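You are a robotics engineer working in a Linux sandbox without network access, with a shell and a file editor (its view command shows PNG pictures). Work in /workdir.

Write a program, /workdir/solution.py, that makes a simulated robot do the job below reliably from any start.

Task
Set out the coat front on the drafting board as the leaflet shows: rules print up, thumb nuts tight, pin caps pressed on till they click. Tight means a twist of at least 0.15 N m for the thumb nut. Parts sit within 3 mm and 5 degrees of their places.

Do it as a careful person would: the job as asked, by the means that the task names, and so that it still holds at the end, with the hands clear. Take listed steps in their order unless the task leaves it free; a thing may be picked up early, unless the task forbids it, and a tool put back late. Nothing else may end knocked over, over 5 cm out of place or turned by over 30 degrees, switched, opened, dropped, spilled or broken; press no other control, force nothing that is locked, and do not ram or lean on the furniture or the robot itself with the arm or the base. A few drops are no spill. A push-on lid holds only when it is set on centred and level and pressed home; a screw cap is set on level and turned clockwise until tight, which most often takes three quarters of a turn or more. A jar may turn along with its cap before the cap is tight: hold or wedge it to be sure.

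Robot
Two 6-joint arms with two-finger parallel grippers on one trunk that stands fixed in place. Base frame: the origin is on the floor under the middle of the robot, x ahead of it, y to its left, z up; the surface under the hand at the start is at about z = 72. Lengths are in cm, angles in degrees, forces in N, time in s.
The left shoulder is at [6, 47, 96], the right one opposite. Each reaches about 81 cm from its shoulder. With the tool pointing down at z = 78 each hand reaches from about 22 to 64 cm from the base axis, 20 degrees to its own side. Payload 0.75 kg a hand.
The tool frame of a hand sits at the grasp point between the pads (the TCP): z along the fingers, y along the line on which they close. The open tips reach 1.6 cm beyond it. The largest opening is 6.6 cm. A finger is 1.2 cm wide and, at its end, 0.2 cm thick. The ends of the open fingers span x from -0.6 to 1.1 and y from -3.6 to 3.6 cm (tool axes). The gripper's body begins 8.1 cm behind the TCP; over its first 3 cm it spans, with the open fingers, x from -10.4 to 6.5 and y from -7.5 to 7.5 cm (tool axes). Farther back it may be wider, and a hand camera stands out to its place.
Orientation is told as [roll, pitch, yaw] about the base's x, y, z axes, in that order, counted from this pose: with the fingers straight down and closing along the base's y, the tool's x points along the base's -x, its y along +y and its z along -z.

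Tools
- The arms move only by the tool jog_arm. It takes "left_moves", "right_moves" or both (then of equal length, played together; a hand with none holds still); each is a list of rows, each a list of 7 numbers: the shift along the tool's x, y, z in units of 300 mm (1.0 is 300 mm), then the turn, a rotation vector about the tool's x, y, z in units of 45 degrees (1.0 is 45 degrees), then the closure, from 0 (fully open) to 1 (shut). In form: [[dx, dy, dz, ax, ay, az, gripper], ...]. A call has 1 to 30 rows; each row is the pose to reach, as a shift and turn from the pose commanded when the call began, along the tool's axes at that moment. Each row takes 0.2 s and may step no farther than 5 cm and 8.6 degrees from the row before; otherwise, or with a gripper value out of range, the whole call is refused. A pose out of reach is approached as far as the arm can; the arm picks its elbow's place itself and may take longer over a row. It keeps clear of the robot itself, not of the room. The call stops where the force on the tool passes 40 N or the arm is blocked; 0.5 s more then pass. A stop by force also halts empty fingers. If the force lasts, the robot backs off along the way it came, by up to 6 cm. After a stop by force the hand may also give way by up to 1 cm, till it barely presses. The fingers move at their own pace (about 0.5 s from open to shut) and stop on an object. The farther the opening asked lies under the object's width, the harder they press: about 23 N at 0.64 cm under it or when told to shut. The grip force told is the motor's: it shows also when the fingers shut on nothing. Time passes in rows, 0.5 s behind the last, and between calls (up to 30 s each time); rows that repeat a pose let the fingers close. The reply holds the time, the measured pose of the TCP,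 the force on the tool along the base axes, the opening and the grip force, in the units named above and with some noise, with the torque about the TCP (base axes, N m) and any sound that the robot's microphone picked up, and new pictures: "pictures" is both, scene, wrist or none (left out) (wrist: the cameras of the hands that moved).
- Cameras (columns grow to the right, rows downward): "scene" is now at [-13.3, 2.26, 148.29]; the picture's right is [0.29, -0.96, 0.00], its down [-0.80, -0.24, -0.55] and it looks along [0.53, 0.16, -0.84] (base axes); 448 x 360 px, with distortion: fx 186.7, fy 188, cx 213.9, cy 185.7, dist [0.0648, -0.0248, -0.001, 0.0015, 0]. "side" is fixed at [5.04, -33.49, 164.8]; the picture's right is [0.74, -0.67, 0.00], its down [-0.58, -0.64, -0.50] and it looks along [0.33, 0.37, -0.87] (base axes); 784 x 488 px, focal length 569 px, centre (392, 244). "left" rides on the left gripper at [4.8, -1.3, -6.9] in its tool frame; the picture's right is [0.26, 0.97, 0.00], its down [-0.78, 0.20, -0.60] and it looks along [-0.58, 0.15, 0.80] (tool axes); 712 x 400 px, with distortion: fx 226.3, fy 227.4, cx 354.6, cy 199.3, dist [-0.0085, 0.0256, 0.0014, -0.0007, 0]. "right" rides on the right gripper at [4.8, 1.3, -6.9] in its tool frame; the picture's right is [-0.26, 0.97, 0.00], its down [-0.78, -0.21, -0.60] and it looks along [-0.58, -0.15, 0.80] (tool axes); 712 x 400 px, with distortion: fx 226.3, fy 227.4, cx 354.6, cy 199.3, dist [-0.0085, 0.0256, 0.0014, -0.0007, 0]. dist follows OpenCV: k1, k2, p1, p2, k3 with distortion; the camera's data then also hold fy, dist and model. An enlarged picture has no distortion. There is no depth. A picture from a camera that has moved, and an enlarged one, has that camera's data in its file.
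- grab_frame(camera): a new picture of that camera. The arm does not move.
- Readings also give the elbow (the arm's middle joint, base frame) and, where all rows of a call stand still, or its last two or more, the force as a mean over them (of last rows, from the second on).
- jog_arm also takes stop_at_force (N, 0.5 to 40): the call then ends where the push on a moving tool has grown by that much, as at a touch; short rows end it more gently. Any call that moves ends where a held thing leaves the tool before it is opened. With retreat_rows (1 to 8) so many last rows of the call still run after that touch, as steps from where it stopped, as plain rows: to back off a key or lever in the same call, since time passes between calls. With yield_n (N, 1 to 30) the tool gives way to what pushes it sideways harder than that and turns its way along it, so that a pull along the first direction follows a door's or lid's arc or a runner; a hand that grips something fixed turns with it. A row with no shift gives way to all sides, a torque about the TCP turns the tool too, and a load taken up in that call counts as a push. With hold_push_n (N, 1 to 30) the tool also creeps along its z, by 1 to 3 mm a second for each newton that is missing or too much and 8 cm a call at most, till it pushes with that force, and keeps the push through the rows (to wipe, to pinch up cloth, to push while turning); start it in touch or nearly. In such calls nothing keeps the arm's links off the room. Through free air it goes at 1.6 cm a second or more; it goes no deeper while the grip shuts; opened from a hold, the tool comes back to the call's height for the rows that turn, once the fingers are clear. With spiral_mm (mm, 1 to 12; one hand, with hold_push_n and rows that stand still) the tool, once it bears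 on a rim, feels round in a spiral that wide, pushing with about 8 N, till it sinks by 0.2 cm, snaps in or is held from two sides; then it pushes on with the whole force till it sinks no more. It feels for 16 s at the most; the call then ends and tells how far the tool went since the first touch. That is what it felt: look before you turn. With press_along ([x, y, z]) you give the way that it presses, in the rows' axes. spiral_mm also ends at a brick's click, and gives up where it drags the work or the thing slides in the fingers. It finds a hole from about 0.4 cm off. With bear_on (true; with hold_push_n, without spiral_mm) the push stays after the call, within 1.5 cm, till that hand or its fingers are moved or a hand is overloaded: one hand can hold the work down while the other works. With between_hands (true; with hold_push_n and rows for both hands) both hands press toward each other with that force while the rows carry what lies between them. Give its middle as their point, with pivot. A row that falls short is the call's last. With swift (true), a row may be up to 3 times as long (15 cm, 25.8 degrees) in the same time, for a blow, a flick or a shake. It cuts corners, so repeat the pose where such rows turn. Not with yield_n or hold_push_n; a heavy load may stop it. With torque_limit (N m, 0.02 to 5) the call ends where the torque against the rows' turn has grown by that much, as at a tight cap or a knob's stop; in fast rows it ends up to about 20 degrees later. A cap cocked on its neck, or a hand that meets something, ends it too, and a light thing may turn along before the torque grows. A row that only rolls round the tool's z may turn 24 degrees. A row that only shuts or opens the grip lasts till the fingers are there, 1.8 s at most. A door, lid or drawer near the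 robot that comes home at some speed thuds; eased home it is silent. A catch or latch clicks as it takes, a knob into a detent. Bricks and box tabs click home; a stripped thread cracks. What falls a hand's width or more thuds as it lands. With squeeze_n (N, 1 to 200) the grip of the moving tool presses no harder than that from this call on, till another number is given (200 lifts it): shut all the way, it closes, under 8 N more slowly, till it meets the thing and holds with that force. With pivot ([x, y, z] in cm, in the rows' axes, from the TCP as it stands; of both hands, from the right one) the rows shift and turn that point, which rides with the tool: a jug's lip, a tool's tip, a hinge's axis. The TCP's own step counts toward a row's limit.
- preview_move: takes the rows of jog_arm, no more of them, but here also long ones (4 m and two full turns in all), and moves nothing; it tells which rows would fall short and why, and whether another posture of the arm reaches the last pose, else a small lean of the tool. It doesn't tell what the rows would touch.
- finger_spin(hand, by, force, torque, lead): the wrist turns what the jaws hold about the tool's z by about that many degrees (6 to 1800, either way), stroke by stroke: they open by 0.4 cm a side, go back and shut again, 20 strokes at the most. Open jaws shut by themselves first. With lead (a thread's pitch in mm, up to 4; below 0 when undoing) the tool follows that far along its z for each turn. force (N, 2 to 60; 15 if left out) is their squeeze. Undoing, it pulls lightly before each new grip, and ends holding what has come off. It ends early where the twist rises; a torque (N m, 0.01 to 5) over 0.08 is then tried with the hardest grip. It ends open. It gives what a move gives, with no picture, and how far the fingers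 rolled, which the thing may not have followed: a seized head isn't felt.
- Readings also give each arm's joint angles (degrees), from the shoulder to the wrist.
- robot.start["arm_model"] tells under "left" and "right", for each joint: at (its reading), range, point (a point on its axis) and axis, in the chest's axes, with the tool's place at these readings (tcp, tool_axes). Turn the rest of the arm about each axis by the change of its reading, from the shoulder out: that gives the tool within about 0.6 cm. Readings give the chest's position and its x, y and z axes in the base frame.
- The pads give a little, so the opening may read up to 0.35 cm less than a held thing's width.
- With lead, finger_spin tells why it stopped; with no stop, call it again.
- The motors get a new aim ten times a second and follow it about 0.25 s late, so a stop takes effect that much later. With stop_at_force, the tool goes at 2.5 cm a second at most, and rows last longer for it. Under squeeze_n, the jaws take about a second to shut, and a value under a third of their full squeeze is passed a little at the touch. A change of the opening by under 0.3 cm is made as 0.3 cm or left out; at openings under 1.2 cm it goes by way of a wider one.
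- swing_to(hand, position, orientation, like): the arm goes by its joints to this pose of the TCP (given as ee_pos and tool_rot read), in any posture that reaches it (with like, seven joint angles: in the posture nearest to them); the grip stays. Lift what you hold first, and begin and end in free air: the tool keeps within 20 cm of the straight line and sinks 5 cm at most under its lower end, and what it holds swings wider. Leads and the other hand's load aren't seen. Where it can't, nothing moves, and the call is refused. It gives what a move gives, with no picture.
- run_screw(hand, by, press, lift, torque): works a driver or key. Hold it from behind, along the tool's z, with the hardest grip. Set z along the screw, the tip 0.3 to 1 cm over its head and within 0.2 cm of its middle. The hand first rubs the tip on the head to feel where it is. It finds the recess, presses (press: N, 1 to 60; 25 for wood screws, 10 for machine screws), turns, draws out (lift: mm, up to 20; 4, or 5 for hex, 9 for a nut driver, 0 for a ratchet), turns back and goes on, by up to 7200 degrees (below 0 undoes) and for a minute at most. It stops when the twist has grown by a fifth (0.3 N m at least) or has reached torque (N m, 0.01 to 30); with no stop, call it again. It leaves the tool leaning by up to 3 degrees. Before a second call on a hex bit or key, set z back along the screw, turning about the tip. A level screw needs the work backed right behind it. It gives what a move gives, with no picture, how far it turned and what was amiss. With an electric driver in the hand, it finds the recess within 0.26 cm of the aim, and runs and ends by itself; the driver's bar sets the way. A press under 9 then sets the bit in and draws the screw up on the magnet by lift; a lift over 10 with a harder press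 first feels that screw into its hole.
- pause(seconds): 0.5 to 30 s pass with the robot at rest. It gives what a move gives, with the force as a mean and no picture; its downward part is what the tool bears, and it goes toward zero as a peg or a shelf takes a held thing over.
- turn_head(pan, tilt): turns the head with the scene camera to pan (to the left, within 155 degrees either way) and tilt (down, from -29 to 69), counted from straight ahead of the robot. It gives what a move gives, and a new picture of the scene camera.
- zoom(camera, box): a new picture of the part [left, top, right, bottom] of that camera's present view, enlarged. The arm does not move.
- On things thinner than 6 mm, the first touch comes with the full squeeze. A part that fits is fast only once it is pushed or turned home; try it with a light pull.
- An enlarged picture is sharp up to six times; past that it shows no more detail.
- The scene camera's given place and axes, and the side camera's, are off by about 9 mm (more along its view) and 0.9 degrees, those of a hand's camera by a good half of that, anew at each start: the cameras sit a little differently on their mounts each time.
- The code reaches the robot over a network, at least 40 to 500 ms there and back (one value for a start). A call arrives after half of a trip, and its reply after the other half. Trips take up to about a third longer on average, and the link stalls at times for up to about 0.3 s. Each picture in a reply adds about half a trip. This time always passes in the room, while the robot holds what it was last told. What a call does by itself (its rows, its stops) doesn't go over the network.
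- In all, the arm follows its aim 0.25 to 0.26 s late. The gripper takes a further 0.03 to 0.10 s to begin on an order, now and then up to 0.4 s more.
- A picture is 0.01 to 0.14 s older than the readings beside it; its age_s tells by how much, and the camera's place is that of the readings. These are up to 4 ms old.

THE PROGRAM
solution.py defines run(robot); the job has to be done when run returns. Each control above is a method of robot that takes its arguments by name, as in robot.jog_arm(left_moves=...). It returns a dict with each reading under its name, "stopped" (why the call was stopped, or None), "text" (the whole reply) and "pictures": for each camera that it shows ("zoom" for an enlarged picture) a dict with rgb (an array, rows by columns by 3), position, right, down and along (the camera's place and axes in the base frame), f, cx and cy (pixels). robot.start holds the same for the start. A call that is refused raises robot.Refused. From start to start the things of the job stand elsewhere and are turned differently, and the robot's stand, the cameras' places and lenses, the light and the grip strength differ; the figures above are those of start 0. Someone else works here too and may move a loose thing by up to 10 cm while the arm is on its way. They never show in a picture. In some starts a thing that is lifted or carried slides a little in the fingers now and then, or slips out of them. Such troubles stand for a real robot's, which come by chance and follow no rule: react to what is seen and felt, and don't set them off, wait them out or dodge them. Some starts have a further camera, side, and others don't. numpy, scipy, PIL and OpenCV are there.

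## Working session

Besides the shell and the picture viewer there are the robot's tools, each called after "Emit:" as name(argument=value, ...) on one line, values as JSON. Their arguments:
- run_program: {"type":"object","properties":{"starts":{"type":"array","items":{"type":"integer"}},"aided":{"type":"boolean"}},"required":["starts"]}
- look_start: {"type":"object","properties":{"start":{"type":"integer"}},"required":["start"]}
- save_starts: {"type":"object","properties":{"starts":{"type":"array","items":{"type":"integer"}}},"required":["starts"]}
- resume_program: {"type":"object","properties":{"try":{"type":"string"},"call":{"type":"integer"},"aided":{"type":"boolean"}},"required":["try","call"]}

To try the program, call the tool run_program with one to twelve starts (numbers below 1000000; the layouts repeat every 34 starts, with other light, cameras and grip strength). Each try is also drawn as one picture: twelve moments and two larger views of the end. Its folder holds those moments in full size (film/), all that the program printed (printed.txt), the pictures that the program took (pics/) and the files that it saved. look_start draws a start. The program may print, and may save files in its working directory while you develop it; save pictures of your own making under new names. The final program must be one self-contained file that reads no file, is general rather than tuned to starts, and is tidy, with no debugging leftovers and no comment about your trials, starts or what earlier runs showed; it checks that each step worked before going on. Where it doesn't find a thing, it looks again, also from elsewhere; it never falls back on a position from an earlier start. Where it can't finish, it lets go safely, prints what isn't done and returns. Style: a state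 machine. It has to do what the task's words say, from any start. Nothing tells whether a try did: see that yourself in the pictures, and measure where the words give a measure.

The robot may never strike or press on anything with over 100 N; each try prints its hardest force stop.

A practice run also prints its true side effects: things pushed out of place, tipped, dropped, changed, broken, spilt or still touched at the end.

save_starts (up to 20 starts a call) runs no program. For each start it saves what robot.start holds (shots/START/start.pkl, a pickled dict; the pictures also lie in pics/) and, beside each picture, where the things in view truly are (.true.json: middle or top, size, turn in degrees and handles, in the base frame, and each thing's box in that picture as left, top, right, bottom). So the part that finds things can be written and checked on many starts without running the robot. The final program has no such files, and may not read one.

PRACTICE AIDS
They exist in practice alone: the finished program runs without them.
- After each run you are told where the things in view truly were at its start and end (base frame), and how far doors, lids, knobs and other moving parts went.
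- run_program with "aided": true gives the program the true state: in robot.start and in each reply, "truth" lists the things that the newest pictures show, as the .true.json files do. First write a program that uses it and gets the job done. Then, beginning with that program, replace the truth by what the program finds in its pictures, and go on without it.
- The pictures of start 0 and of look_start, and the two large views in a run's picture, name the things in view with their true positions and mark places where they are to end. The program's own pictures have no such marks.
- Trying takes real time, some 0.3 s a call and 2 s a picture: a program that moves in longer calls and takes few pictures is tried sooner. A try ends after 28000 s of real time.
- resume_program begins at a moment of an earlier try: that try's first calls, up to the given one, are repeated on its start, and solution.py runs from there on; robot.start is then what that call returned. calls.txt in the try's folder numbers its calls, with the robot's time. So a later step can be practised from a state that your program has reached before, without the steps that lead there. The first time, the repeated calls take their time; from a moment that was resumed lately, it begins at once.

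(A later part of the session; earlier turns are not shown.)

```bash
cd /workdir && cat src/50_parts.py
```

```text
# ----------------------------------------------------------------------------
# What the parts look like. A part's frame: middle of its underside, z up
# ----------------------------------------------------------------------------

SPINS = np.arange(0, -360, -10) * DEG  # clockwise, as a nut is screwed on
TICK = 0.3175  # from one tick of a rule's scale to the next


class Shape:
    """An edge model with a colour: log red and log blue over green, which sheen pales and glare may whiten."""
    OUTLINE, CREASE, HOLE, BARE = range(4)
    shade = 0.0  # how much darker it may be where it is expected than where it is sought

    def __init__(self, name, chroma, palest, levels=(0, 9), glare=0.0):
        self.name, self.chroma = name, np.array(chroma, np.float32)
        self.palest, self.levels, self.glare = palest, levels, glare
        self.kind, self.guises = self, [self]  # the part as it belongs, and the shapes by which it is sought

    def likeness(self, logs, slack=1.0):
        chroma, level = logs[..., ::2] - logs[..., 1:2], logs.mean(-1)
        share = np.clip(chroma @ self.chroma / (self.chroma @ self.chroma + 1e-9), self.palest, 1.5)
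        darkest, brightest = self.levels[0] - self.shade * (slack > 1), self.levels[1]
        off = ((chroma - share[..., None] * self.chroma) ** 2).sum(-1) + (level - np.clip(level, darkest, brightest)) ** 2
        spread = slack * (0.09 + 0.07 * share * np.linalg.norm(self.chroma))
        like = np.exp(-0.5 * off / spread ** 2) * np.minimum(0.3 + share, 1) ** 2
        return like if slack == 1 else np.maximum(like, self.glare * np.clip((logs.min(-1) - 4.95) / 0.35, 0, 1))

    def tint(self, view, points):
        """How like the colour the picture is at those of the points that it shows."""
        points = points[view.shows(points)]
        if not len(points):
            return 0.0
        return float(self.likeness(view.sample(view.log, view.project(points)[None]), 1.7).mean())

    def image(self, view):
        return view.log

    def score(self, profiles, at, kinds, scale):
        logs = cv2.blur(profiles, (3, 1))
        level, like = np.exp(logs), self.likeness(logs, 2.3)
        bright = level.mean(-1)
        step = np.linalg.norm(level[:, at - 2] - level[:, at + 2], axis=-1)
        inside, outside = np.maximum(like[:, at - 4], like[:, at - 7]), like[:, at + 5]
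        member = np.clip(inside * 3, 0.4, 1)
        darker = np.clip(3 * (1 - bright[:, at + 3] / bright[:, at - 3]), 0, 1)
        gate = np.choose(kinds[:, None], [member * np.clip(1.3 - outside / (inside + 0.02), 0.2, 1),
                                          member * 0.6, member * (0.3 + 0.7 * darker), np.full(inside.shape, 0.5)])
        contrast = step / (np.maximum(bright[:, at - 4], bright[:, at + 4]) + 20)
        return step, np.clip((contrast - 0.04) / 0.2, 0, 1) * gate

    def fit(self, view, T, prior, reaches, anchor=None):
        fit = fit_edges(view, self, T, prior, reaches, anchor)
        fit.merit = self.merit(view, fit) if fit.seen else 0.0
        fit.inputs = (self.name, T, prior, reaches, anchor, fit.T, fit.merit)  #D
        return fit

    def best_fit(self, view, T, prior, starts=8, reaches=(6, 3, 2)):
        """The best of several fits begun around T, as far off as the prior allows."""
        random = np.random.default_rng(0)
        best = self.fit(view, T, prior, reaches)
        for jolt in random.multivariate_normal(np.zeros(6), np.linalg.inv(prior), starts):
            if best.merit < 0.9:
                best = max(best, self.fit(view, nudged(T, jolt), prior, reaches, T))
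        return best

    def middle_of(self, T):
        return apply(T, self.middle)

    def on_table(self, T):
        return apply(T, self.hull)[:, 2].min() < TABLE_Z + 0.45

    def doubt(self, T, level, height, degrees):
        """Information matrix of a resting part's pose that is known to within so many cm and degrees."""
        lever = twists_about(self.middle_of(T), T[:3, :3], T[:3, 3])
        lever[:3, :3] = np.eye(3)
        spread = np.r_[level, level, height, np.minimum(self.looseness * degrees, 15) * DEG]
        return np.linalg.inv(lever * spread ** 2 @ lever.T)


class Plate(Shape):
    """A flat rule with holes, as seen from one of its faces; other is the shape that the opposite face shows."""
    height, shade = 0.5, 0.9
    leeway = 0.25  # how much too high the fingers may take it

    def __init__(self, name, outline, spine, width, holes, *colour, other=None):
        super().__init__(name, *colour)
        self.outline, self.spine, self.width = outline, np.array(spine), width
        self.holes = np.c_[holes, np.zeros((len(holes), 2))]
        self.rim = polyline(outline, 0.3, True)
        self.bores = np.vstack([polyline(circle(hole[:2], 0.355, 12, 0, -2 * np.pi), 1, True) for hole in self.holes])
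        self.radius = np.linalg.norm(outline, axis=1).max()
        cells = grid(np.arange(-15, 15, 0.13), np.arange(-5, 5, 0.13), [self.height])
        depth = np.array([cv2.pointPolygonTest(np.float32(outline), (x, y), True) for x, y, _ in cells])
        self.surface, self.inner = cells[depth > 0], cells[depth > 0.25][::11]
        self.middle = self.surface.mean(0) - UP * self.height / 2
        self.hull = self.rim[::4, :3]
        self.straight = len(outline) == 4
        self.reversible = self.straight and abs(sum(holes)) < 0.1
        self.looseness = np.array([0.05 if self.straight else 0.4, 0.6, 1])
        self.holds, self.hold_costs = self.grasps()
        self.other = other or Plate(name, outline[::-1] * [1, -1], self.spine * [1, -1], width, holes, *colour, other=self)
        self.kind, self.guises = other or self, [self] if self.straight else [self, self.other]

    def grasps(self):
        """Tool poses, in the part's frame, that pinch it edge to edge, and what speaks against each."""
        at, flip, tilt = grid(np.arange(len(self.spine)), [0, 180], np.arange(-50, 51, 5)).T
        yaw = heading(np.gradient(self.spine, axis=0).T)[at] + flip * DEG
        R = tool_down(yaw, tilt * DEG)
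        tips = np.c_[self.spine[at], FINGER[-1, 1] * np.abs(np.sin(tilt * DEG)) - 0.05]
        unseen = ((tips[:, None] - self.hull) * rot(2, yaw)[:, None, :, 0]).sum(2).max(1) - 5.5
        offset = np.linalg.norm(tips[:, :2] - self.middle[:2], axis=1)
        return poses(R, tips - R @ [PAD, 0, TIP])[:, None], (offset / 6) ** 2 + np.maximum(unseen, 0) / 8

    def edges(self, view, T):
        top, bottom = (view.project(apply(T, self.rim[:, :3] + z * UP)) for z in (self.height, 0))
        facing = ((apply(inv(T), view.camera[:3, 3]) - self.rim[:, :3]) * self.rim[:, 6:]).sum(1) > 0
        run = view.project(apply(T, self.rim[:, :3] + 0.01 * self.rim[:, 3:6])) - bottom
        depth = np.abs(((top - bottom) * run[:, ::-1]) @ [1, -1]) / (np.linalg.norm(run, axis=1) + 1e-9)
        deep = facing & (depth > 3)
        groups = [(self.rim[~facing], 1, self.OUTLINE), (self.rim[facing & ~deep], 0.5, self.OUTLINE),
                  (self.rim[deep], 0, self.OUTLINE), (self.rim[deep], 1, self.CREASE), (self.bores, 1, self.HOLE)]
        return visible(view, T, [(rows + np.r_[0, 0, share * self.height, np.zeros(6)], kind) for rows, share, kind in groups])

    def merit(self, view, fit):
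        """From 0 to 1: how well outline, holes and colour bear the fit out."""
        outline, holes = (fit.agrees[fit.kinds == kind] for kind in (self.OUTLINE, self.HOLE))
        fit.in_sight = len(outline) / len(self.rim)
        fit.parts = outline.sum() / (len(outline) + 2), holes.sum() / (len(holes) + 1), self.tint(view, apply(fit.T, self.inner))  #D
        return (outline.sum() / (len(outline) + 2) * min(1.0, 0.4 + 0.85 * hole_share(fit))
                * min(1.0, 0.3 + 1.3 * self.tint(view, apply(fit.T, self.inner))))

    def shows_scale(self, view, T):
        """Whether the ticks of the printed scale show along one of the edges."""
        xs = np.arange(self.holes[0, 0] + 0.8, self.holes[-1, 0] - 0.8, 0.04)
        points = apply(T, grid([-0.8, -0.7, -0.6, 0.6, 0.7, 0.8], xs, [self.height])[:, [1, 0, 2]])
        rows = view.sample(view.log.mean(-1), view.project(points).reshape(6, -1, 2)).reshape(2, 3, -1).mean(1)
        seen = view.shows(points).reshape(2, 3, -1).all(1)
        ripple = np.clip(rows - cv2.GaussianBlur(rows, (0, 1), 8), -0.15, 0.15) * seen
        waves = np.exp(2j * np.pi * np.outer(xs, np.linspace(0.97, 1.03, 20)) / TICK)
        log('  scale', self.name, np.abs(ripple @ waves).max(1) / (seen.sum(1) + 1) * 1000, seen.sum(1))  #D
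        return (np.abs(ripple @ waves).max(1) / (seen.sum(1) + 1)).max() > 0.006

    def paint(self, mask, view, T):
        for z in (0, self.height):
            fill(mask, view.project(apply(T, self.rim[:, :3] + z * UP)))

    def guesses(self, view, centre, half):
        """Poses within half of centre at which the colour matches the outline; best first."""
        scale, size = 3, int(3 * self.radius + 6)
        plan, points = likeness_plan(self, view, centre + self.height * UP, half + size / scale, scale)
        found = []
        for yaw in np.arange(0, 180 if self.straight else 360, 4) * DEG if (plan > 0.3).sum() > 30 else ():
            drawing = np.zeros((2 * size + 1, 2 * size + 1), np.float32)
            fill(drawing, (self.outline @ rot(2, yaw)[:2, :2].T * scale)[:, ::-1] + size)
            around = cv2.dilate(drawing, np.ones((5, 5))) - drawing
            match = cv2.matchTemplate(plan, drawing / drawing.sum() - 0.8 * around / around.sum(), cv2.TM_CCORR)
            found += [(value, yaw, points[row + size, column + size]) for value, row, column in peaks(match, 2, 5)]
        result = []
        for value, yaw, point in sorted(found, key=lambda entry: -entry[0]):
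            if value > 0.06 and len(result) < 4 and all(np.linalg.norm(point - T[:3, 3]) > 2.5 for T in result):
                result.append(flat(*point[:2], centre[2], yaw))
        return result

    def detect(self, view, centre, half):
        """Fits of the part within half of centre, which is at the height of what it lies on."""
        fits = []
        for guess in self.guesses(view, centre, half):
            fit = self.fit(view, guess, self.doubt(guess, 1.5, 0.8, 6), (10, 5, 3, 2))
            if self.straight and fit.merit > 0.12:
                fit = self.slid(view, fit)
            fits.append(fit)
        return fits

    def laid_flat(self, view, fit):
        """For a rule that reaches down to the table: the fit that has it lie flat there, unless that is much worse."""
        eye, holes = view.camera[:3, 3], self.holes[[0, -1]] + self.height * UP
        rays = apply(fit.T, holes) - eye
        seen = eye + rays * (TABLE_Z + self.height - eye[2]) / rays[:, 2:]
        R = rot(2, heading(seen[1] - seen[0]))
        prior = np.diag(np.array([0.4, 0.25, 0.02, 0.05 * DEG, 0.05 * DEG, 1 * DEG]) ** -2)
        level = self.best_fit(view, pose(R, seen.mean(0) - R @ holes.mean(0)), prior, 8, (6, 3, 2))
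        sunk = max(0, TABLE_Z - 0.2 - apply(fit.T, self.hull)[:, 2].min())
        log('  flat %.2f -> %.2f' % (fit.merit, level.merit), 'sunk %.2f' % sunk, tw(twist_between(fit.T, level.T)))  #D
        return level if level.merit > fit.merit - 0.1 - 0.3 * sunk else fit

    def slid(self, view, fit):
        """The best fit of a straight rule that is slid along itself, or turned end for end."""
        steps = np.arange(-6, 6.1, 0.15)
        ring = np.c_[circle((0, 0), 0.6, 8), np.full(8, self.height)]
        end = np.abs(self.outline[0, 0])
        marks = [(hole + self.height * UP, hole + ring) for hole in self.holes]
        marks += [([side * (end + 0.45), 0, self.height], [[side * (end - 0.3), 0, self.height]]) for side in (-1, 1)]
        for T in [fit.T] + [fit.T @ flat(0, 0, 0, np.pi)] * (not self.reversible):
            contrast = np.zeros(len(steps))
            for bare, coloured in marks:
                points = apply(T, np.vstack([bare, coloured]) + steps[:, None, None] * [1, 0, 0])
                like = self.likeness(logs := view.sample(view.log, view.project(points)), 1.7)
                apart = np.minimum(np.abs(logs[:, 1:] - logs[:, :1]).max(2), 0.4)
                contrast += (like[:, 1:] * apart).mean(1) * view.shows(points[:, 0])
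            for step in steps[np.argmax(contrast)], 0:
                fit = max(fit, self.fit(view, T @ flat(step, 0, 0), self.doubt(T, 0.5, 0.8, 3), (6, 3, 2)),
                          key=lambda each: each.merit + hole_share(each))
        return fit


class Round(Shape):
    """A turned part: a coloured body and what sticks out below it, each given by its profile of (radius, z)."""
    looseness = np.array([1, 1, 15])

    def __init__(self, name, profiles, sides, top, bottom, *colour):
        super().__init__(name, *colour)
        self.sides = sides
        self.pieces = [np.vstack([np.c_[circle((0, 0), r, sides), np.full(sides, z)] for r, z in profile]) for profile in profiles]
        self.radius, self.base, self.height = self.pieces[0][:, 0].max(), profiles[0][0][1], profiles[0][-1][1]
        self.width, self.middle, self.holes = 2 * self.radius, UP * (self.base + self.height) / 2, np.zeros((1, 3))
        self.leeway = 0.7 * (self.height - self.base) / 2
        self.faces = [[(polyline(circle((0, 0), abs(r), sides)[::int(np.sign(r))], 0.14, True) + np.r_[z * UP, np.zeros(6)],
                        self.CREASE if r > 0 else self.HOLE) for r in radii] for radii, z in ((top, self.height), (bottom, 0))]
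        cells = grid(*[np.arange(-1.3, 1.31, 0.13)] * 2, np.linspace(0, self.height, 21))
        bounds = np.array([point for profile in profiles[::-1] for point in profile]).T
        self.surface = cells[np.hypot(*cells.T[:2]) <= np.interp(cells[:, 2], bounds[1], bounds[0])]
        self.inner = self.middle + grid(*[[-0.45, 0, 0.45]] * 2, [-0.2, 0.2]) * self.radius
        self.hull = np.vstack(self.pieces)[::sides // 4]
        firm = grid(np.arange(-180, 180, 5) * DEG, [0, 0.55] if self.height > 2 else [0], [0.35])
        shallow = grid(np.arange(-180, 180, 15) * DEG, [0], [-0.2])  # for a part that lies against something
        tilt, above, depth = np.vstack([firm, shallow]).T[..., None]
        R = tool_down(SPINS, tilt)
        self.holds = poses(R, self.middle + above[..., None] * UP - R @ [PAD, 0, TIP] + depth[..., None] * R[..., 2])
        self.hold_costs = (8 * above + 12 * (depth < 0)).ravel()

    def hulls(self, view, T):
        for piece in self.pieces:
            pixels = view.project(apply(T, piece)).astype(np.float32)
            order = cv2.convexHull(pixels, returnPoints=False).ravel()
            yield piece[order], pixels[order]

    def edges(self, view, T):
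        hulls, groups = list(self.hulls(view, T)), []
        eye = apply(inv(T), view.camera[:3, 3])[2]
        in_front = 0 if eye > self.base else len(hulls) - 1

        def depth_in(hull, rows):
            return np.array([cv2.pointPolygonTest(hull[1], tuple(u), True) for u in view.project(apply(T, rows[:, :3]))])

        for k, (corners, _) in enumerate(hulls):
            steps = np.roll(corners, -1, 0) - corners
            ends = np.cumsum(np.linalg.norm(steps, axis=1))
            marks = np.arange(0.07, ends[-1], 0.14)
            at = np.searchsorted(ends, marks)
            along = steps[at] / np.linalg.norm(steps[at], axis=1, keepdims=True)
            points = corners[at] + steps[at] - along * (ends[at] - marks)[:, None]
            rows = np.c_[points, along, points - corners.mean(0)]
            if k != in_front:
                rows = rows[depth_in(hulls[in_front], rows) < -1.5]
            groups.append((rows, self.BARE if k else self.OUTLINE))
        if not -1 < eye < self.height + 1:
            groups += [(rows[depth_in(hulls[0], rows) > 3], kind) for rows, kind in self.faces[int(eye < 0)]]
        return visible(view, T, groups)

    def merit(self, view, fit):
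        """From 0 to 1: how well outline, other edges and colour bear the fit out."""
        outline, others = fit.agrees[fit.kinds == self.OUTLINE], fit.agrees[fit.kinds != self.OUTLINE]
        fit.in_sight = view.shows(apply(fit.T, self.hull)).mean()
        fit.parts = outline.sum() / (len(outline) + 2), (others.sum() + 3) / (len(others) + 4), self.tint(view, apply(fit.T, self.inner))  #D
        return (outline.sum() / (len(outline) + 2) * min(1.0, 0.6 + 0.5 * (others.sum() + 3) / (len(others) + 4))
                * min(1.0, 0.35 + 1.5 * self.tint(view, apply(fit.T, self.inner))))

    def paint(self, mask, view, T):
        for _, pixels in self.hulls(view, T):
            fill(mask, pixels)

    def spots(self, view, centre, half):
        """Middles of round patches of the colour within half of centre; best first."""
        scale = 5
        plan, points = likeness_plan(self, view, centre + self.middle, half, scale)
        blob = cv2.GaussianBlur(plan, (0, 0), 0.55 * self.radius * scale) - cv2.GaussianBlur(plan, (0, 0), 1.5 * self.radius * scale)
        return [points[row, column] for value, row, column in peaks(blob, 12, int(1.6 * self.radius * scale)) if value > 0.07]

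    def attitudes(self, view, middle, reaches, spread=0.8, leans=(90,)):
        """Fits of the part around a middle: upright, upside down, and leaning by so many degrees in every direction."""
        turns = [np.eye(3), rot(0, np.pi)] + [rot(2, yaw) @ rot(1, lean) for lean, yaw in grid(leans, range(0, 360, 30)) * DEG]
        for k, R in enumerate(turns):
            T = pose(R, middle - R @ self.middle)
            yield self.fit(view, T, self.doubt(T, spread, spread, 2 if k < 2 else 12), reaches)

    def examine(self, view, T, ground):
        """The part near T in an enlarged picture, in whichever attitude suits it best; it may lie on ground."""
        middle, eye = self.middle_of(T), view.camera[:3, 3]
        fits = [self.fit(view, start, self.doubt(start, 0.3, 0.8, 3), (14, 7, 4, 2)) for start in (T, self.flipped(T))]
        if max(fits).merit < 0.85 or abs(T[2, 2]) < 0.95:
            fits += self.attitudes(view, middle, (18, 9, 4, 2), 0.5)
        if max(fits).merit < 0.8:
            resting = eye + (middle - eye) * (ground + 0.85 - eye[2]) / (middle[2] - eye[2])
            may_lean = self is NUT or (self is PEG and ground > BOARD_Z)  # on an edge, or wedged in its hole
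            leans = (90, 27) if may_lean else (90,)
            for spot in [resting] + self.spots(view, resting - self.middle, 2.4)[:1]:
                for reaches in ((18, 9, 4, 2), (32, 16, 8, 4, 2)):
                    fits += self.attitudes(view, spot, reaches, 0.4, leans)
        return max(fits, key=self.support)

    def flipped(self, T):
        return T @ pose(rot(0, np.pi), 2 * self.middle)

    def support(self, fit):
        """Ranks rival attitudes: edges beyond the outline count for one, and none reaches below the table."""
        others = fit.agrees[fit.kinds != self.OUTLINE]
        sunk = max(0, TABLE_Z - 0.5 - apply(fit.T, self.hull)[:, 2].min())
        return fit.merit + 0.1 * np.tanh((2.5 * others.sum() - 1.5 * len(others)) / 20) + 0.02 * fit.T[2, 2] - 0.2 * sunk

    def detect(self, view, centre, half):
        """Fits of the part within half of centre, which is at the height of what it lies on."""
        fits = []
        for spot in self.spots(view, centre, half):
            tried = []
            for fit in self.attitudes(view, spot, (5, 3, 2)):
                tried.append(fit)
                if not 0.25 < tried[0].merit < 0.8:
                    break
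            fits.append(max(tried, key=self.support))
        return fits


def hole_share(fit):
    holes = fit.agrees[fit.kinds == Shape.HOLE]
    return holes.sum() / (len(holes) + 1)


def visible(view, T, groups):
    """Edge points in sight as fit_edges takes them, from groups of (rows, kind)."""
    rows = np.vstack([group for group, _ in groups])
    kinds = np.concatenate([np.full(len(group), kind) for group, kind in groups])
    seen = view.shows(apply(T, rows[:, :3]), 0.08)
    return rows[seen, :3], rows[seen, 3:6], rows[seen, 6:], kinds[seen]


def fill(mask, pixels):
    cv2.fillPoly(mask, [np.round(np.clip(pixels, -3000, 3000) * 16).astype(np.int32)], 1, shift=4)


def peaks(image, count, apart):
    image = image.copy()
    for _ in range(count):
        row, column = np.unravel_index(image.argmax(), image.shape)
        yield image[row, column], row, column
        cv2.circle(image, (int(column), int(row)), apart, -1, -1)


def likeness_plan(shape, view, centre, half, scale):
    """Seen from above, how like the shape's colour each point is; 0 where it is out of sight."""
    logs, points = view.plan(view.log, centre, half, scale)
    coarse = points[::3, ::3]
    seen = view.shows(coarse.reshape(-1, 3), 0.3).reshape(coarse.shape[:2]).astype(np.float32)
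    return (shape.likeness(logs) * cv2.resize(seen, logs.shape[:2])).astype(np.float32), points


def armhole(*colour):
    t = np.linspace(0, 1, 60)[:, None]
    spine = (1 - t) ** 3 * [-5.7, 0] + 3 * t * (1 - t) * ((1 - t) * [-2.17, -6.9] + t * [2.73, -1.15]) + t ** 3 * [5.7, 0]
    mask = np.zeros((700, 1600), np.uint8)
    for centre, radius in [(point, 0.7) for point in spine] + [(spine[0], 1.05), (spine[-1], 1.05)]:
        cv2.circle(mask, tuple(np.round((centre + [8, 5]) * 100).astype(int).tolist()), round(radius * 100), 1, -1)
    contour = cv2.findContours(mask, cv2.RETR_EXTERNAL, cv2.CHAIN_APPROX_NONE)[0][0]
    outline = cv2.approxPolyDP(contour, 1.6, True)[::-1, 0] / 100 - [8, 5]
    return Plate('armhole template', outline, spine[10:51:4], 1.4, [-5.7, 5.7], *colour)


def rule(name, length, holes, *colour):
    spine = [(x, 0) for x in np.linspace(-0.44, 0.44, 15) * length]
    return Plate(name, rectangle((0, 0), length, 2.0), spine, 2.0, holes, *colour)


LONG = rule('long rule', 28.8, [-13, -7.6, 1.6, 13], (0.59, -0.70), 0.65)
TOP_RULE = rule('top rule', 16.2, [-6.5, -0.4, 6.5], (0, 0), 1, (5.2, 9))
CHEST_RULE = rule('chest rule', 16.2, [-6.5, 6.5], (0.85, -0.11), 0.4)
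WAIST_RULE = rule('waist rule', 16.2, [-6.5, 6.5], (-0.42, 0.36), 0.4)
POCKET_RULE = rule('pocket rule', 16.2, [-6.5, 6.5], (0.09, -0.85), 0.3)
LAPEL = rule('lapel rule', 23.9, [-10.74, 10.74], (-0.6, -0.48), 0.6)
ARMHOLE = armhole((0.36, 0.62), 0.25)
NUT = Round('thumb nut', [[(1.3, 0.5), (1.3, 1.5)], [(0.6, 0), (0.6, 0.5)]], 12, [1.3, -0.33], [-0.33], (0.27, -1.15), 0.5, (0, 9), 0.6)
CAP = Round('pin cap', [[(0.8, 0), (0.8, 1.5), (0.773, 1.6), (0.7, 1.673), (0.6, 1.7)]], 32, [], [-0.33], (0.06, -0.07), 1, (3.0, 4.75))
PEG = Round('button peg', [[(0.8, 1.2), (0.8, 2.75), (0.767, 2.875), (0.675, 2.967), (0.55, 3.0)],
                           [(0.26, 0), (0.4, 0.1), (0.4, 1.2)]], 32, [], [], (0.45, 0.2), 0.22)
```

```bash
cd /workdir && cat src/60_scene.py src/70_plan.py
```

```text
# ----------------------------------------------------------------------------
# The scene: where the parts are, where they belong, and what stands in the way
# ----------------------------------------------------------------------------

STAND = (18.0, 84.0)  # x and z of the front edge of the robot's own stand
PLAY, SNUG = 1.3, 0.8  # how much wider than a part the fingers open around it: as a rule, and where room is short


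def opposite(T):
    """The pose of a rule as its other face has it."""
    return T @ pose(rot(0, np.pi), Plate.height * UP)


class Thing:
    """A part that has been seen; place is set once it has been put there."""

    def __init__(self, shape, T, quality=1.0):
        self.shape, self.T, self.quality, self.place, self.play = shape, T, quality, None, PLAY

    @property
    def middle(self):
        return self.shape.middle_of(self.T)

    @property
    def print_down(self):
        return self.shape is not self.shape.kind

    def change_face(self):
        """Describes a rule, which stays where it is, by its other face."""
        self.shape, self.T = self.shape.other, opposite(self.T)

    def paint(self, mask, view):
        self.shape.paint(mask, view, self.T)

    def covers(self, point, margin):
        return np.linalg.norm(apply(self.T, self.shape.surface[::3])[:, :2] - point[:2], axis=1).min() < margin


class Place:
    """Where a part belongs. So far above that it first meets its pins or its hole (entry), is held by all of them
    (caught), and may be when let go (highest); margin is how far aside it may then seem."""

    def __init__(self, board, shape, x, y, z, yaw=0.0):
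        self.board, self.shape, self.on_board = board, shape, flat(x, y, z, yaw)
        self.move, self.presses, self.felt_down = None, 0, set()
        self.settled = self.done = self.given_up = False
        holes = apply(self.on_board, shape.holes)[:, :2]
        self.pins = {pin for pin in PINS if np.linalg.norm(holes - pin, axis=1).min() < 0.1}
        tips = [PINS[pin] for pin in self.pins]
        self.entry = max(tips, default=0) - z
        self.caught = {NUT: 0.72, CAP: 0.55, PEG: 0.22}.get(shape, min(tips, default=0) - z - 0.45)
        self.highest = self.caught if shape in (NUT, CAP) else 0.4
        self.margin = {NUT: 0.13, CAP: 0.3, PEG: 0.3}.get(shape, 0.8)

    @property
    def T(self):
        return self.board.T @ self.on_board

    @property
    def poses(self):
        return [self.T] + [self.T @ flat(0, 0, 0, np.pi)] * (isinstance(self.shape, Plate) and self.shape.reversible)

    def receive(self, thing, move):
        """Notes that a part has been put here."""
        thing.place, self.move, self.settled = self, move, False
        self.presses, self.felt_down = 0, set()

    def things_above(self):
        """The placed parts that lie higher, the uppermost first."""
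        higher = [thing for thing in self.board.things if thing.place and thing.place.on_board[2, 3] > self.on_board[2, 3] + 0.25]
        return sorted(higher, key=lambda thing: -thing.place.on_board[2, 3])

    def blocker(self):
        """The part that has to come off first for this place's pins to be free, if there is one."""
        return next((thing.place.blocker() or thing for thing in self.things_above() if thing.place.pins & self.pins), None)

    def highest_pin(self, T):
        """The pin on which a rule with this pose sits highest."""
        hole = max(apply(inv(self.board.T) @ T, self.shape.holes), key=lambda hole: hole[2])
        return min(PINS, key=lambda pin: np.linalg.norm(hole[:2] - pin))

    def gap(self, T):
        """How far above the place the highest hole of a part with this pose is; inf if the part isn't in line with it."""
        misses = [apply(T, self.shape.holes) - apply(home, self.shape.holes) for home in self.poses]
        return min((miss[:, 2].max() for miss in misses if T[2, 2] > 0.95 and np.abs(miss[:, :2]).max() < 0.25), default=np.inf)


def stretch(arms, place):
    """How far a place is from the nearer shoulder, seen from above."""
    return min(np.linalg.norm((place.T[:3, 3] - apply(arm.calibration.base(), arm.shoulder))[:2]) for arm in arms)


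def leaflet(board, arms):
    """The places of all parts in the leaflet's order; within a step, the one farthest away comes first."""
    lapel = np.array([[WAIST, FRONT], [TOP, -0.4]])
    steps = [[(LONG, 0.5, y, 0) for y in (SIDE, FRONT)],
             [(CHEST_RULE, CHEST, 0, 0.5, np.pi / 2), (TOP_RULE, TOP, 0, 0.5, np.pi / 2)],
             [(POCKET_RULE, POCKET, 0, 0.5, np.pi / 2), (WAIST_RULE, WAIST, 0, 0.5, np.pi / 2)],
             [(LAPEL, *lapel.mean(0), 1.0, heading(lapel[1] - lapel[0]))],
             [(ARMHOLE, (CHEST + TOP) / 2, SIDE, 1.0)],
             [(NUT, *pin, PINS[pin] - 0.8) for pin in STUDS],
             [(CAP, *pin, PINS[pin] - 0.8) for pin in PINS if pin not in STUDS],
             [(PEG, *hole, -PEG.base) for hole in BUTTONHOLES]]
    return [place for step in steps
            for place in sorted((Place(board, *entry) for entry in step), key=lambda place: -stretch(arms, place))]


def at_rest(shape, T):
    """A fitted pose with a slight lean, which is mere noise, taken out."""
    axis = T[:3, 2]
    if abs(axis[2]) < np.cos((1.5 if isinstance(shape, Plate) else 12) * DEG):
        return T
    R = turn(np.cross(axis, np.sign(axis[2]) * UP)) @ T[:3, :3]
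    return pose(R, shape.middle_of(T) - R @ shape.middle)


class Terrain:
    """How high things stand, on a grid: exactly, widened by three margins, and with room for unknown
    things around the parts and the board; and where the table between the trays and the board is bare."""
    CELL, CORNER, SIZE = 0.2, np.array([0.0, -75.0]), (450, 800)

    def __init__(self, board, without=None):
        self.exact = np.full(self.SIZE, TABLE_Z, np.float32)
        corners = board.corners()
        cv2.fillPoly(self.exact, [self.cells(corners)[:, ::-1].copy()], BOARD_Z)
        clouds = [apply(thing.T, thing.shape.surface) for thing in board.things if thing is not without]
        clouds += [apply(board.T, grid([-0.2, 0, 0.2], [-0.2, 0, 0.2], [height]) + (*pin, 0)) for pin, height in PINS.items()]
        for cloud in clouds + board.trays:
            np.maximum.at(self.exact, tuple(self.cells(cloud).T), cloud[:, 2])
        x, y = (self.CORNER[k] + np.indices(self.SIZE)[k] * self.CELL for k in (0, 1))
        behind = (x - corners[:, 0].max() - 7.5) * (np.abs(y - board.T[1, 3]) < 24)
        self.exact = np.maximum(self.exact, TABLE_Z + np.minimum(2 * behind, 36), dtype=np.float32)  # the leaflet
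        self.tight, self.narrow, self.wide = map(self.widened, (0.2, 0.4, 1.4))
        self.roomy = np.maximum(self.wide, BOARD_Z)
        known, used = np.zeros(self.SIZE, np.uint8), np.zeros(self.SIZE, np.uint8)
        lain_on = self.cells(np.vstack(board.found_at + [board.T[:3, 3]]))
        used[tuple(lain_on.T)] = 1
        cv2.fillConvexPoly(known, cv2.convexHull(np.vstack([lain_on, self.cells(np.vstack(clouds + [corners]))])[:, ::-1].copy()), 1)
        beyond, from_trays = (cv2.distanceTransform(1 - mask, cv2.DIST_L2, 3) * self.CELL for mask in (known, used))
        self.bare = (beyond == 0) & (from_trays > 5.5) & (self.wide == TABLE_Z)
        self.unknown = np.maximum(self.roomy, TABLE_Z + np.minimum(2.5 * (beyond - 3), 11))
        self.unknown[x < STAND[0] + 2.5] = STAND[1]

    def cells(self, points):
        return np.clip(np.rint((points[..., :2] - self.CORNER) / self.CELL).astype(np.int32), 0, np.int32(self.SIZE) - 1)

    def widened(self, margin):
        size = 2 * round(margin / self.CELL) + 1
        return cv2.dilate(self.exact, cv2.getStructuringElement(cv2.MORPH_ELLIPSE, (size, size)))

    def well_within(self, clouds):
        """The cells that clouds of points cover, with a margin all round."""
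        covered = np.zeros(self.SIZE, np.uint8)
        for cloud in clouds:
            covered[tuple(self.cells(cloud).T)] = 1
        return cv2.distanceTransform(cv2.dilate(covered, np.ones((3, 3))), cv2.DIST_L2, 3) * self.CELL > 1.2

    def heights(self, layer, points):
        cells = self.cells(points)
        return layer[cells[..., 0], cells[..., 1]]

    def gap(self, layer, points):
        """How far each set of points keeps above a layer."""
        return (points[..., 2] - self.heights(layer, points)).min(-1)


# ----------------------------------------------------------------------------
# Planning: which arm takes a part how, and where it puts it down on the way
# ----------------------------------------------------------------------------

Move = namedtuple('Move', 'arm source hold target final sweep')  # the target is in the board's frame


def effort(arm, terrain, T, fingers, floor=-np.inf, shoulder_limit=69.0):
    """How awkward each of many tool poses is; inf where the arm can't take it or would touch something."""
    q, span = arm.calibration.postures(T)
    cost = ((np.arccos(np.clip(-T[:, 2, 2], -1, 1)) / (28 * DEG)) ** 2 + np.exp(np.minimum(span - 59.3, 9) / 0.8)
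            + np.exp((q[:, 1] / DEG - shoulder_limit + 1.5) / 1.5) + (q[:, 3] / (70 * DEG)) ** 2
            + (q[:, 5] / (160 * DEG)) ** 6 + np.exp((20 - q[:, 4] / DEG) / 5) + np.exp((q[:, 4] / DEG - 116) / 4))
    cost[~comfortable(q, span, 60.1, shoulder_limit)] = np.inf
    floor, open_to_it = np.broadcast_to(floor, len(T)), np.flatnonzero(np.isfinite(cost))
    for rows in np.array_split(open_to_it, len(open_to_it) // 3000 + 1):
        tips, body = carry(T[rows], fingers), carry(T[rows], BODY)
        room = terrain.gap(terrain.roomy, body)
        free = (terrain.gap(terrain.tight, tips) > -0.15) & (tips[..., 2].min(1) > floor[rows] - 0.15) & (room > 0.3)
        free &= (apply(inv(arm.calibration.base()), body)[..., ::2] > np.add(STAND, 0.8)).any(2).all(1)
        cost[rows] += (np.where(free, 0, np.inf) + 8 * (terrain.gap(terrain.narrow, tips) < -0.15)
                       + 1.2 * np.clip(-terrain.gap(terrain.wide, tips), 0, 0.8)
                       + np.clip(2.5 - room, 0, 2) + 1.5 * np.maximum(-terrain.gap(terrain.unknown, body), 0))
    return cost


def hold_efforts(arm, terrain, shape, stations, play=PLAY):
    """The effort of each hold of a part at each of its stations, by station, hold and spin."""
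    upward = np.einsum('ni,csij->ncsj', stations[:, 2, :3], shape.holds[..., :3, :3])
    possible = (upward[..., 2] < -0.5) & (np.abs(upward[..., 1]) < (0.5 if isinstance(shape, Plate) else 0.12))
    if isinstance(shape, Plate):  # when it is passed on upright, each hand has to keep to its own side of it
        possible[np.abs(stations[:, 2, 2]) < 0.1] &= carry(shape.holds, BODY)[..., 2].min(-1) > 2.4
    n, c, s = np.nonzero(possible)
    floor = carry(stations, shape.hull)[..., 2].min(1)
    cost = np.full(upward.shape[:3], np.inf)
    cost[n, c, s] = effort(arm, terrain, stations[n] @ shape.holds[c, s], finger_points(shape.width - 0.1, play), floor[n])
    return cost


def strokes(cost):
    """For a nut on its stud, by hold and spin: the effort and the length of the best stroke that begins there."""
    worst = np.maximum.accumulate([np.roll(cost, -k, -1) for k in range(19)])[3:]
    sweeps = np.arange(3, 19) * 10 * DEG
    total = worst + 1.5 / sweeps[:, None, None]
    return total.min(0), sweeps[total.argmin(0)]


def spots_on(terrain, shape, layer, centres, turns, count):
    """For each turn, the first few poses with the middle over one of centres in which a part rests safely on layer."""
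    directions, ground = circle((0, 0), 1, 8), centres[:1, 2]
    for R in turns if len(centres) else ():
        outline = (shape.surface[::7] - shape.middle) @ R.T
        footprints = centres[:, None] + outline
        level = terrain.heights(layer, footprints).max(1)
        bears = terrain.heights(terrain.exact, footprints) > level[:, None] - 0.05
        extents = outline[:, :2] @ directions.T
        stable = (np.where(bears[..., None], extents, 0).max(1) > 0.6 * extents.max(0)).all(1) & (level > ground - 0.1)
        stable &= level < ground + 1.1 if isinstance(shape, Plate) else bears.all(1) & (level < ground + 0.1)
        for k in np.flatnonzero(stable)[:count]:
            T = pose(R, centres[k] - R @ shape.middle)
            yield raised(T, level[k] - apply(T, shape.hull)[:, 2].min())


def resting_spots(board, terrain, shape):
    """Poses between the arms, on the board or the bare table, where a part can be put down; and what speaks against each."""
    def nearest_first(centres, handicap=0):
        return centres[np.argsort(np.hypot(centres[:, 0] - SHOULDER[0], np.abs(centres[:, 1]) + SHOULDER[1]) + handicap)]

    cells = grid(np.arange(-15, 15.1, 1.5), np.arange(-10, 10.1, 1.25), [0])
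    may_roll_off = (shape is PEG) & ((np.abs(cells[:, 0]) > -POCKET) | (np.abs(cells[:, 1]) > SIDE))
    on_board = nearest_first(apply(board.T, cells), 20 * may_roll_off)
    board_layer = terrain.widened(0.8)
    for hole in terrain.cells(apply(board.T, np.c_[BUTTONHOLES, [0, 0]])):
        cv2.circle(board_layer, hole[::-1].tolist(), 4, BOARD_Z + 3, -1)
    cells = grid(np.arange(25, 65, 2.0), np.arange(-15, 15, 1.25), [TABLE_Z])
    bare = terrain.bare & terrain.well_within(board.table)
    on_table, table_layer = nearest_first(cells[terrain.heights(bare, cells)]), np.where(bare, TABLE_Z, np.inf)
    if isinstance(shape, Plate):
        level = board.T[:3, :3] @ rot(2, np.arange(0, 180 if shape.straight else 360, 15) * DEG)
        choices = [(board_layer, on_board, level, 240 // len(level), 3.0)]
    else:
        level, lying = [np.eye(3)], rot(2, np.arange(12) * 30 * DEG) @ rot(1, np.pi / 2)
        choices = [(board_layer, on_board, level, 30, 3.0), (board_layer, on_board, board.T[:3, :3] @ lying, 10, 5.0)]
    choices.append((table_layer, on_table, level, 20, 4.5))
    found = [(T, cost) for *where, cost in choices for T in spots_on(terrain, shape, *where)]
    return np.reshape([T for T, _ in found], (-1, 4, 4)), np.array([cost for _, cost in found])


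def meeting_poses(arms, board, thing):
    """The handiest upright poses of a rule, low between the arms, in which one hand can pass it to the other."""
    shape, terrain = thing.shape, Terrain(board, without=thing)
    x, y, z, yaw, pitch = grid([30, 36, 42], [-8, 0, 8], [0, 4, 8, 12], [-120, -90, -60, 60, 90, 120], [-90, 90]).T
    R = rot(2, yaw * DEG + (pitch < 0) * np.pi) @ rot(1, pitch * DEG)
    stations = poses(R, np.c_[x, y, BOARD_Z + 5 + shape.radius + z])
    giving, taking = ([hold_efforts(arm, terrain, face, T).min((1, 2)) for arm in arms]
                      for face, T in ((shape, stations), (shape.other, opposite(stations))))
    cost = np.where(yaw > 0, giving[0] + taking[1], giving[1] + taking[0]) + 0.15 * z
    handiest = np.argsort(cost)[:40]
    return list(stations[handiest[cost[handiest] < cost.min() + 1.5]])


def unsunk(board, shape, T):
    """A fitted pose, raised a little if it reaches into the board or the table."""
    sunk = (BOARD_Z if board.under(shape.middle_of(T)) else TABLE_Z) - apply(T, shape.hull)[:, 2].min()
    return raised(T, np.clip(sunk, 0, 0.3))


def way_out(arms, board, thing):
    """How to slide a rule that is hemmed in, so that the fingers fit around it; None if there is no way."""
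    shape, terrain, T = thing.shape, Terrain(board, without=thing), unsunk(board, thing.shape, thing.T)
    ways, underside = grid(*[np.arange(-20, 20.1, 0.25)] * 2, [0]), apply(T, shape.inner - shape.height * UP)

    def overlap(points):
        return (terrain.heights(terrain.exact, points) > points[..., 2] + 0.45).mean(-1)

    for share in np.linspace(1, 0.1, 7):
        ways = ways[overlap(underside + share * ways[:, None]) <= overlap(underside) + 0.02]
    ways = np.random.default_rng(0).permutation(ways[np.linalg.norm(ways, axis=1) > 0.7])[:200]
    for play in (PLAY, SNUG):
        efforts = [hold_efforts(arm, terrain, shape, poses(np.eye(3), ways) @ T, play) for arm in arms]
        cost = np.min(efforts, (0, 2, 3)) + 0.15 * np.linalg.norm(ways, axis=1)
        log('way out', len(ways), np.sort(cost)[:5], len(cost) and ways[cost.argmin()])  #D
        if np.isfinite(cost).any():
            return ways[cost.argmin()]
    return None


def first_move(arms, board, thing, goals, misses, giver=None):
    """The first move on the cheapest way of a part to one of some poses, or None; misses are grasps that have failed.
    If an arm is the giver, the other one takes the part from it and puts it down."""
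    shape, terrain = thing.shape, Terrain(board, without=thing)
    source = thing.T
    if isinstance(shape, Round) and abs(source[2, 2]) < 0.97:
        source = spun(source, pose(rot(2, heading(source[:2, 2])) @ rot(1, np.arccos(source[2, 2]))))
    stations, first_spot = np.array([unsunk(board, shape, source)] + goals), 1 + len(goals)
    cost = np.array([np.concatenate([hold_efforts(arm, terrain, shape, stations[:1], thing.play),
                                     hold_efforts(arm, terrain, shape, stations[1:])]) for arm in arms])
    sweeps = np.zeros(cost[:, 1].shape)
    if shape is NUT:
        cost[:, 1], sweeps = zip(*map(strokes, cost[:, 1]))
    if thing.play == SNUG:  # a rule that is fished up by its end had better be taken anew
        cost[:, 1:] += 2 * shape.hold_costs[:, None]
    grasps, tips = source @ shape.holds, grid([PAD], np.array([-0.5, 0.5]) * (shape.width + PLAY), [TIP])
    for miss in misses:
        apart = carry(grasps, tips)[..., None, :] - apply(miss, tips)
        cost[:, 0] += (np.exp(-(((grasps - miss) * [3, 3, 3, 0.4]) ** 2).sum((-1, -2)))
                       + np.exp(-(apart ** 2).sum(-1) / 1.5).sum((-1, -2)) / 2)
    if giver:
        cost[arms.index(giver), 0] = np.inf
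        cost[:, 0, np.linalg.norm(carry(grasps, tips) - apply(giver.tool, [PAD, 0, TIP]), axis=-1).min(-1) < 3.5] = np.inf
    to_go = np.r_[np.inf, np.zeros(len(goals))]
    best = cost.min(-1) + shape.hold_costs / 2
    if giver or (best[:, :1] + best[:, 1:]).min() > 4:
        spots, spot_costs = resting_spots(board, terrain, shape)
        stations, to_go = np.concatenate([stations, spots]), np.r_[to_go, np.full(len(spots), np.inf)]
        cost = np.concatenate([cost, [hold_efforts(arm, terrain, shape, spots) for arm in arms]], 1)
        best = cost.min(-1) + shape.hold_costs / 2
        for _ in range(2):
            onward = (best + to_go[:, None]).min(1, keepdims=True)
            to_go[first_spot:] = spot_costs + (best[:, first_spot:] + onward).min((0, 2))
    if giver:
        to_go[:first_spot] = np.inf
    total = best[:, :1] + best + to_go[:, None]
    if not np.isfinite(total.min()):
        return None
    a, n, c = np.unravel_index(total.argmin(), total.shape)
    take, put = cost[a, 0, c].argmin(), cost[a, n, c].argmin()
    first_move.note = (total.min(), best[a, 0, c], best[a, n, c], to_go[n])  #D
    return Move(arms[a], source @ flat(0, 0, 0, SPINS[take]), shape.holds[c, 0],
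                inv(board.T) @ stations[n] @ flat(0, 0, 0, SPINS[put]), n < first_spot, sweeps[a][c, put])


def pin_grip(arms, board, way):
    """The arm, and its pose in the board's frame, for drawing the board along way by a pin without turning it."""
    along = board.T[:3, :3].T @ way / np.linalg.norm(way)
    tips = np.array([(*pin, top - 1.3) for pin, top in PINS.items() if pin not in STUDS])
    k, yaw, tilt = grid(np.arange(len(tips)), heading(along) + np.array([-90, 90]) * DEG, np.arange(-30, 31, 5) * DEG).T
    R, tips = tool_down(yaw, tilt), tips[k.astype(int)]
    T, skew = board.T @ poses(R, tips - R @ [PAD, 0, TIP]), np.abs(np.cross(tips, along)[:, 2]) - 0.15 * tips @ along

    def candidates(arm):
        return T, np.where(comfortable(*arm.calibration.postures(pose(np.eye(3), 2 * way) @ T), 59.8), skew, np.inf)

    arm, grasp = easiest(arms, Terrain(board), candidates, finger_points(PIN_WIDTH + PLAY))
    return arm, inv(board.T) @ grasp if arm else None


def easiest(arms, terrain, candidates, fingers, favourite=None, **limits):
    """The arm and tool pose of least effort; candidates gives each arm's poses and what speaks against them."""
    options = []
    for arm in arms:
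        T, cost = candidates(arm)
        cost = cost + effort(arm, terrain, T, fingers, **limits) + 0.7 * (arm is not favourite)
        options.append((cost.min(), arm, T[cost.argmin()]))
    cost, arm, T = min(options, key=lambda option: option[0])
    return (arm, T) if np.isfinite(cost) else (None, None)
```

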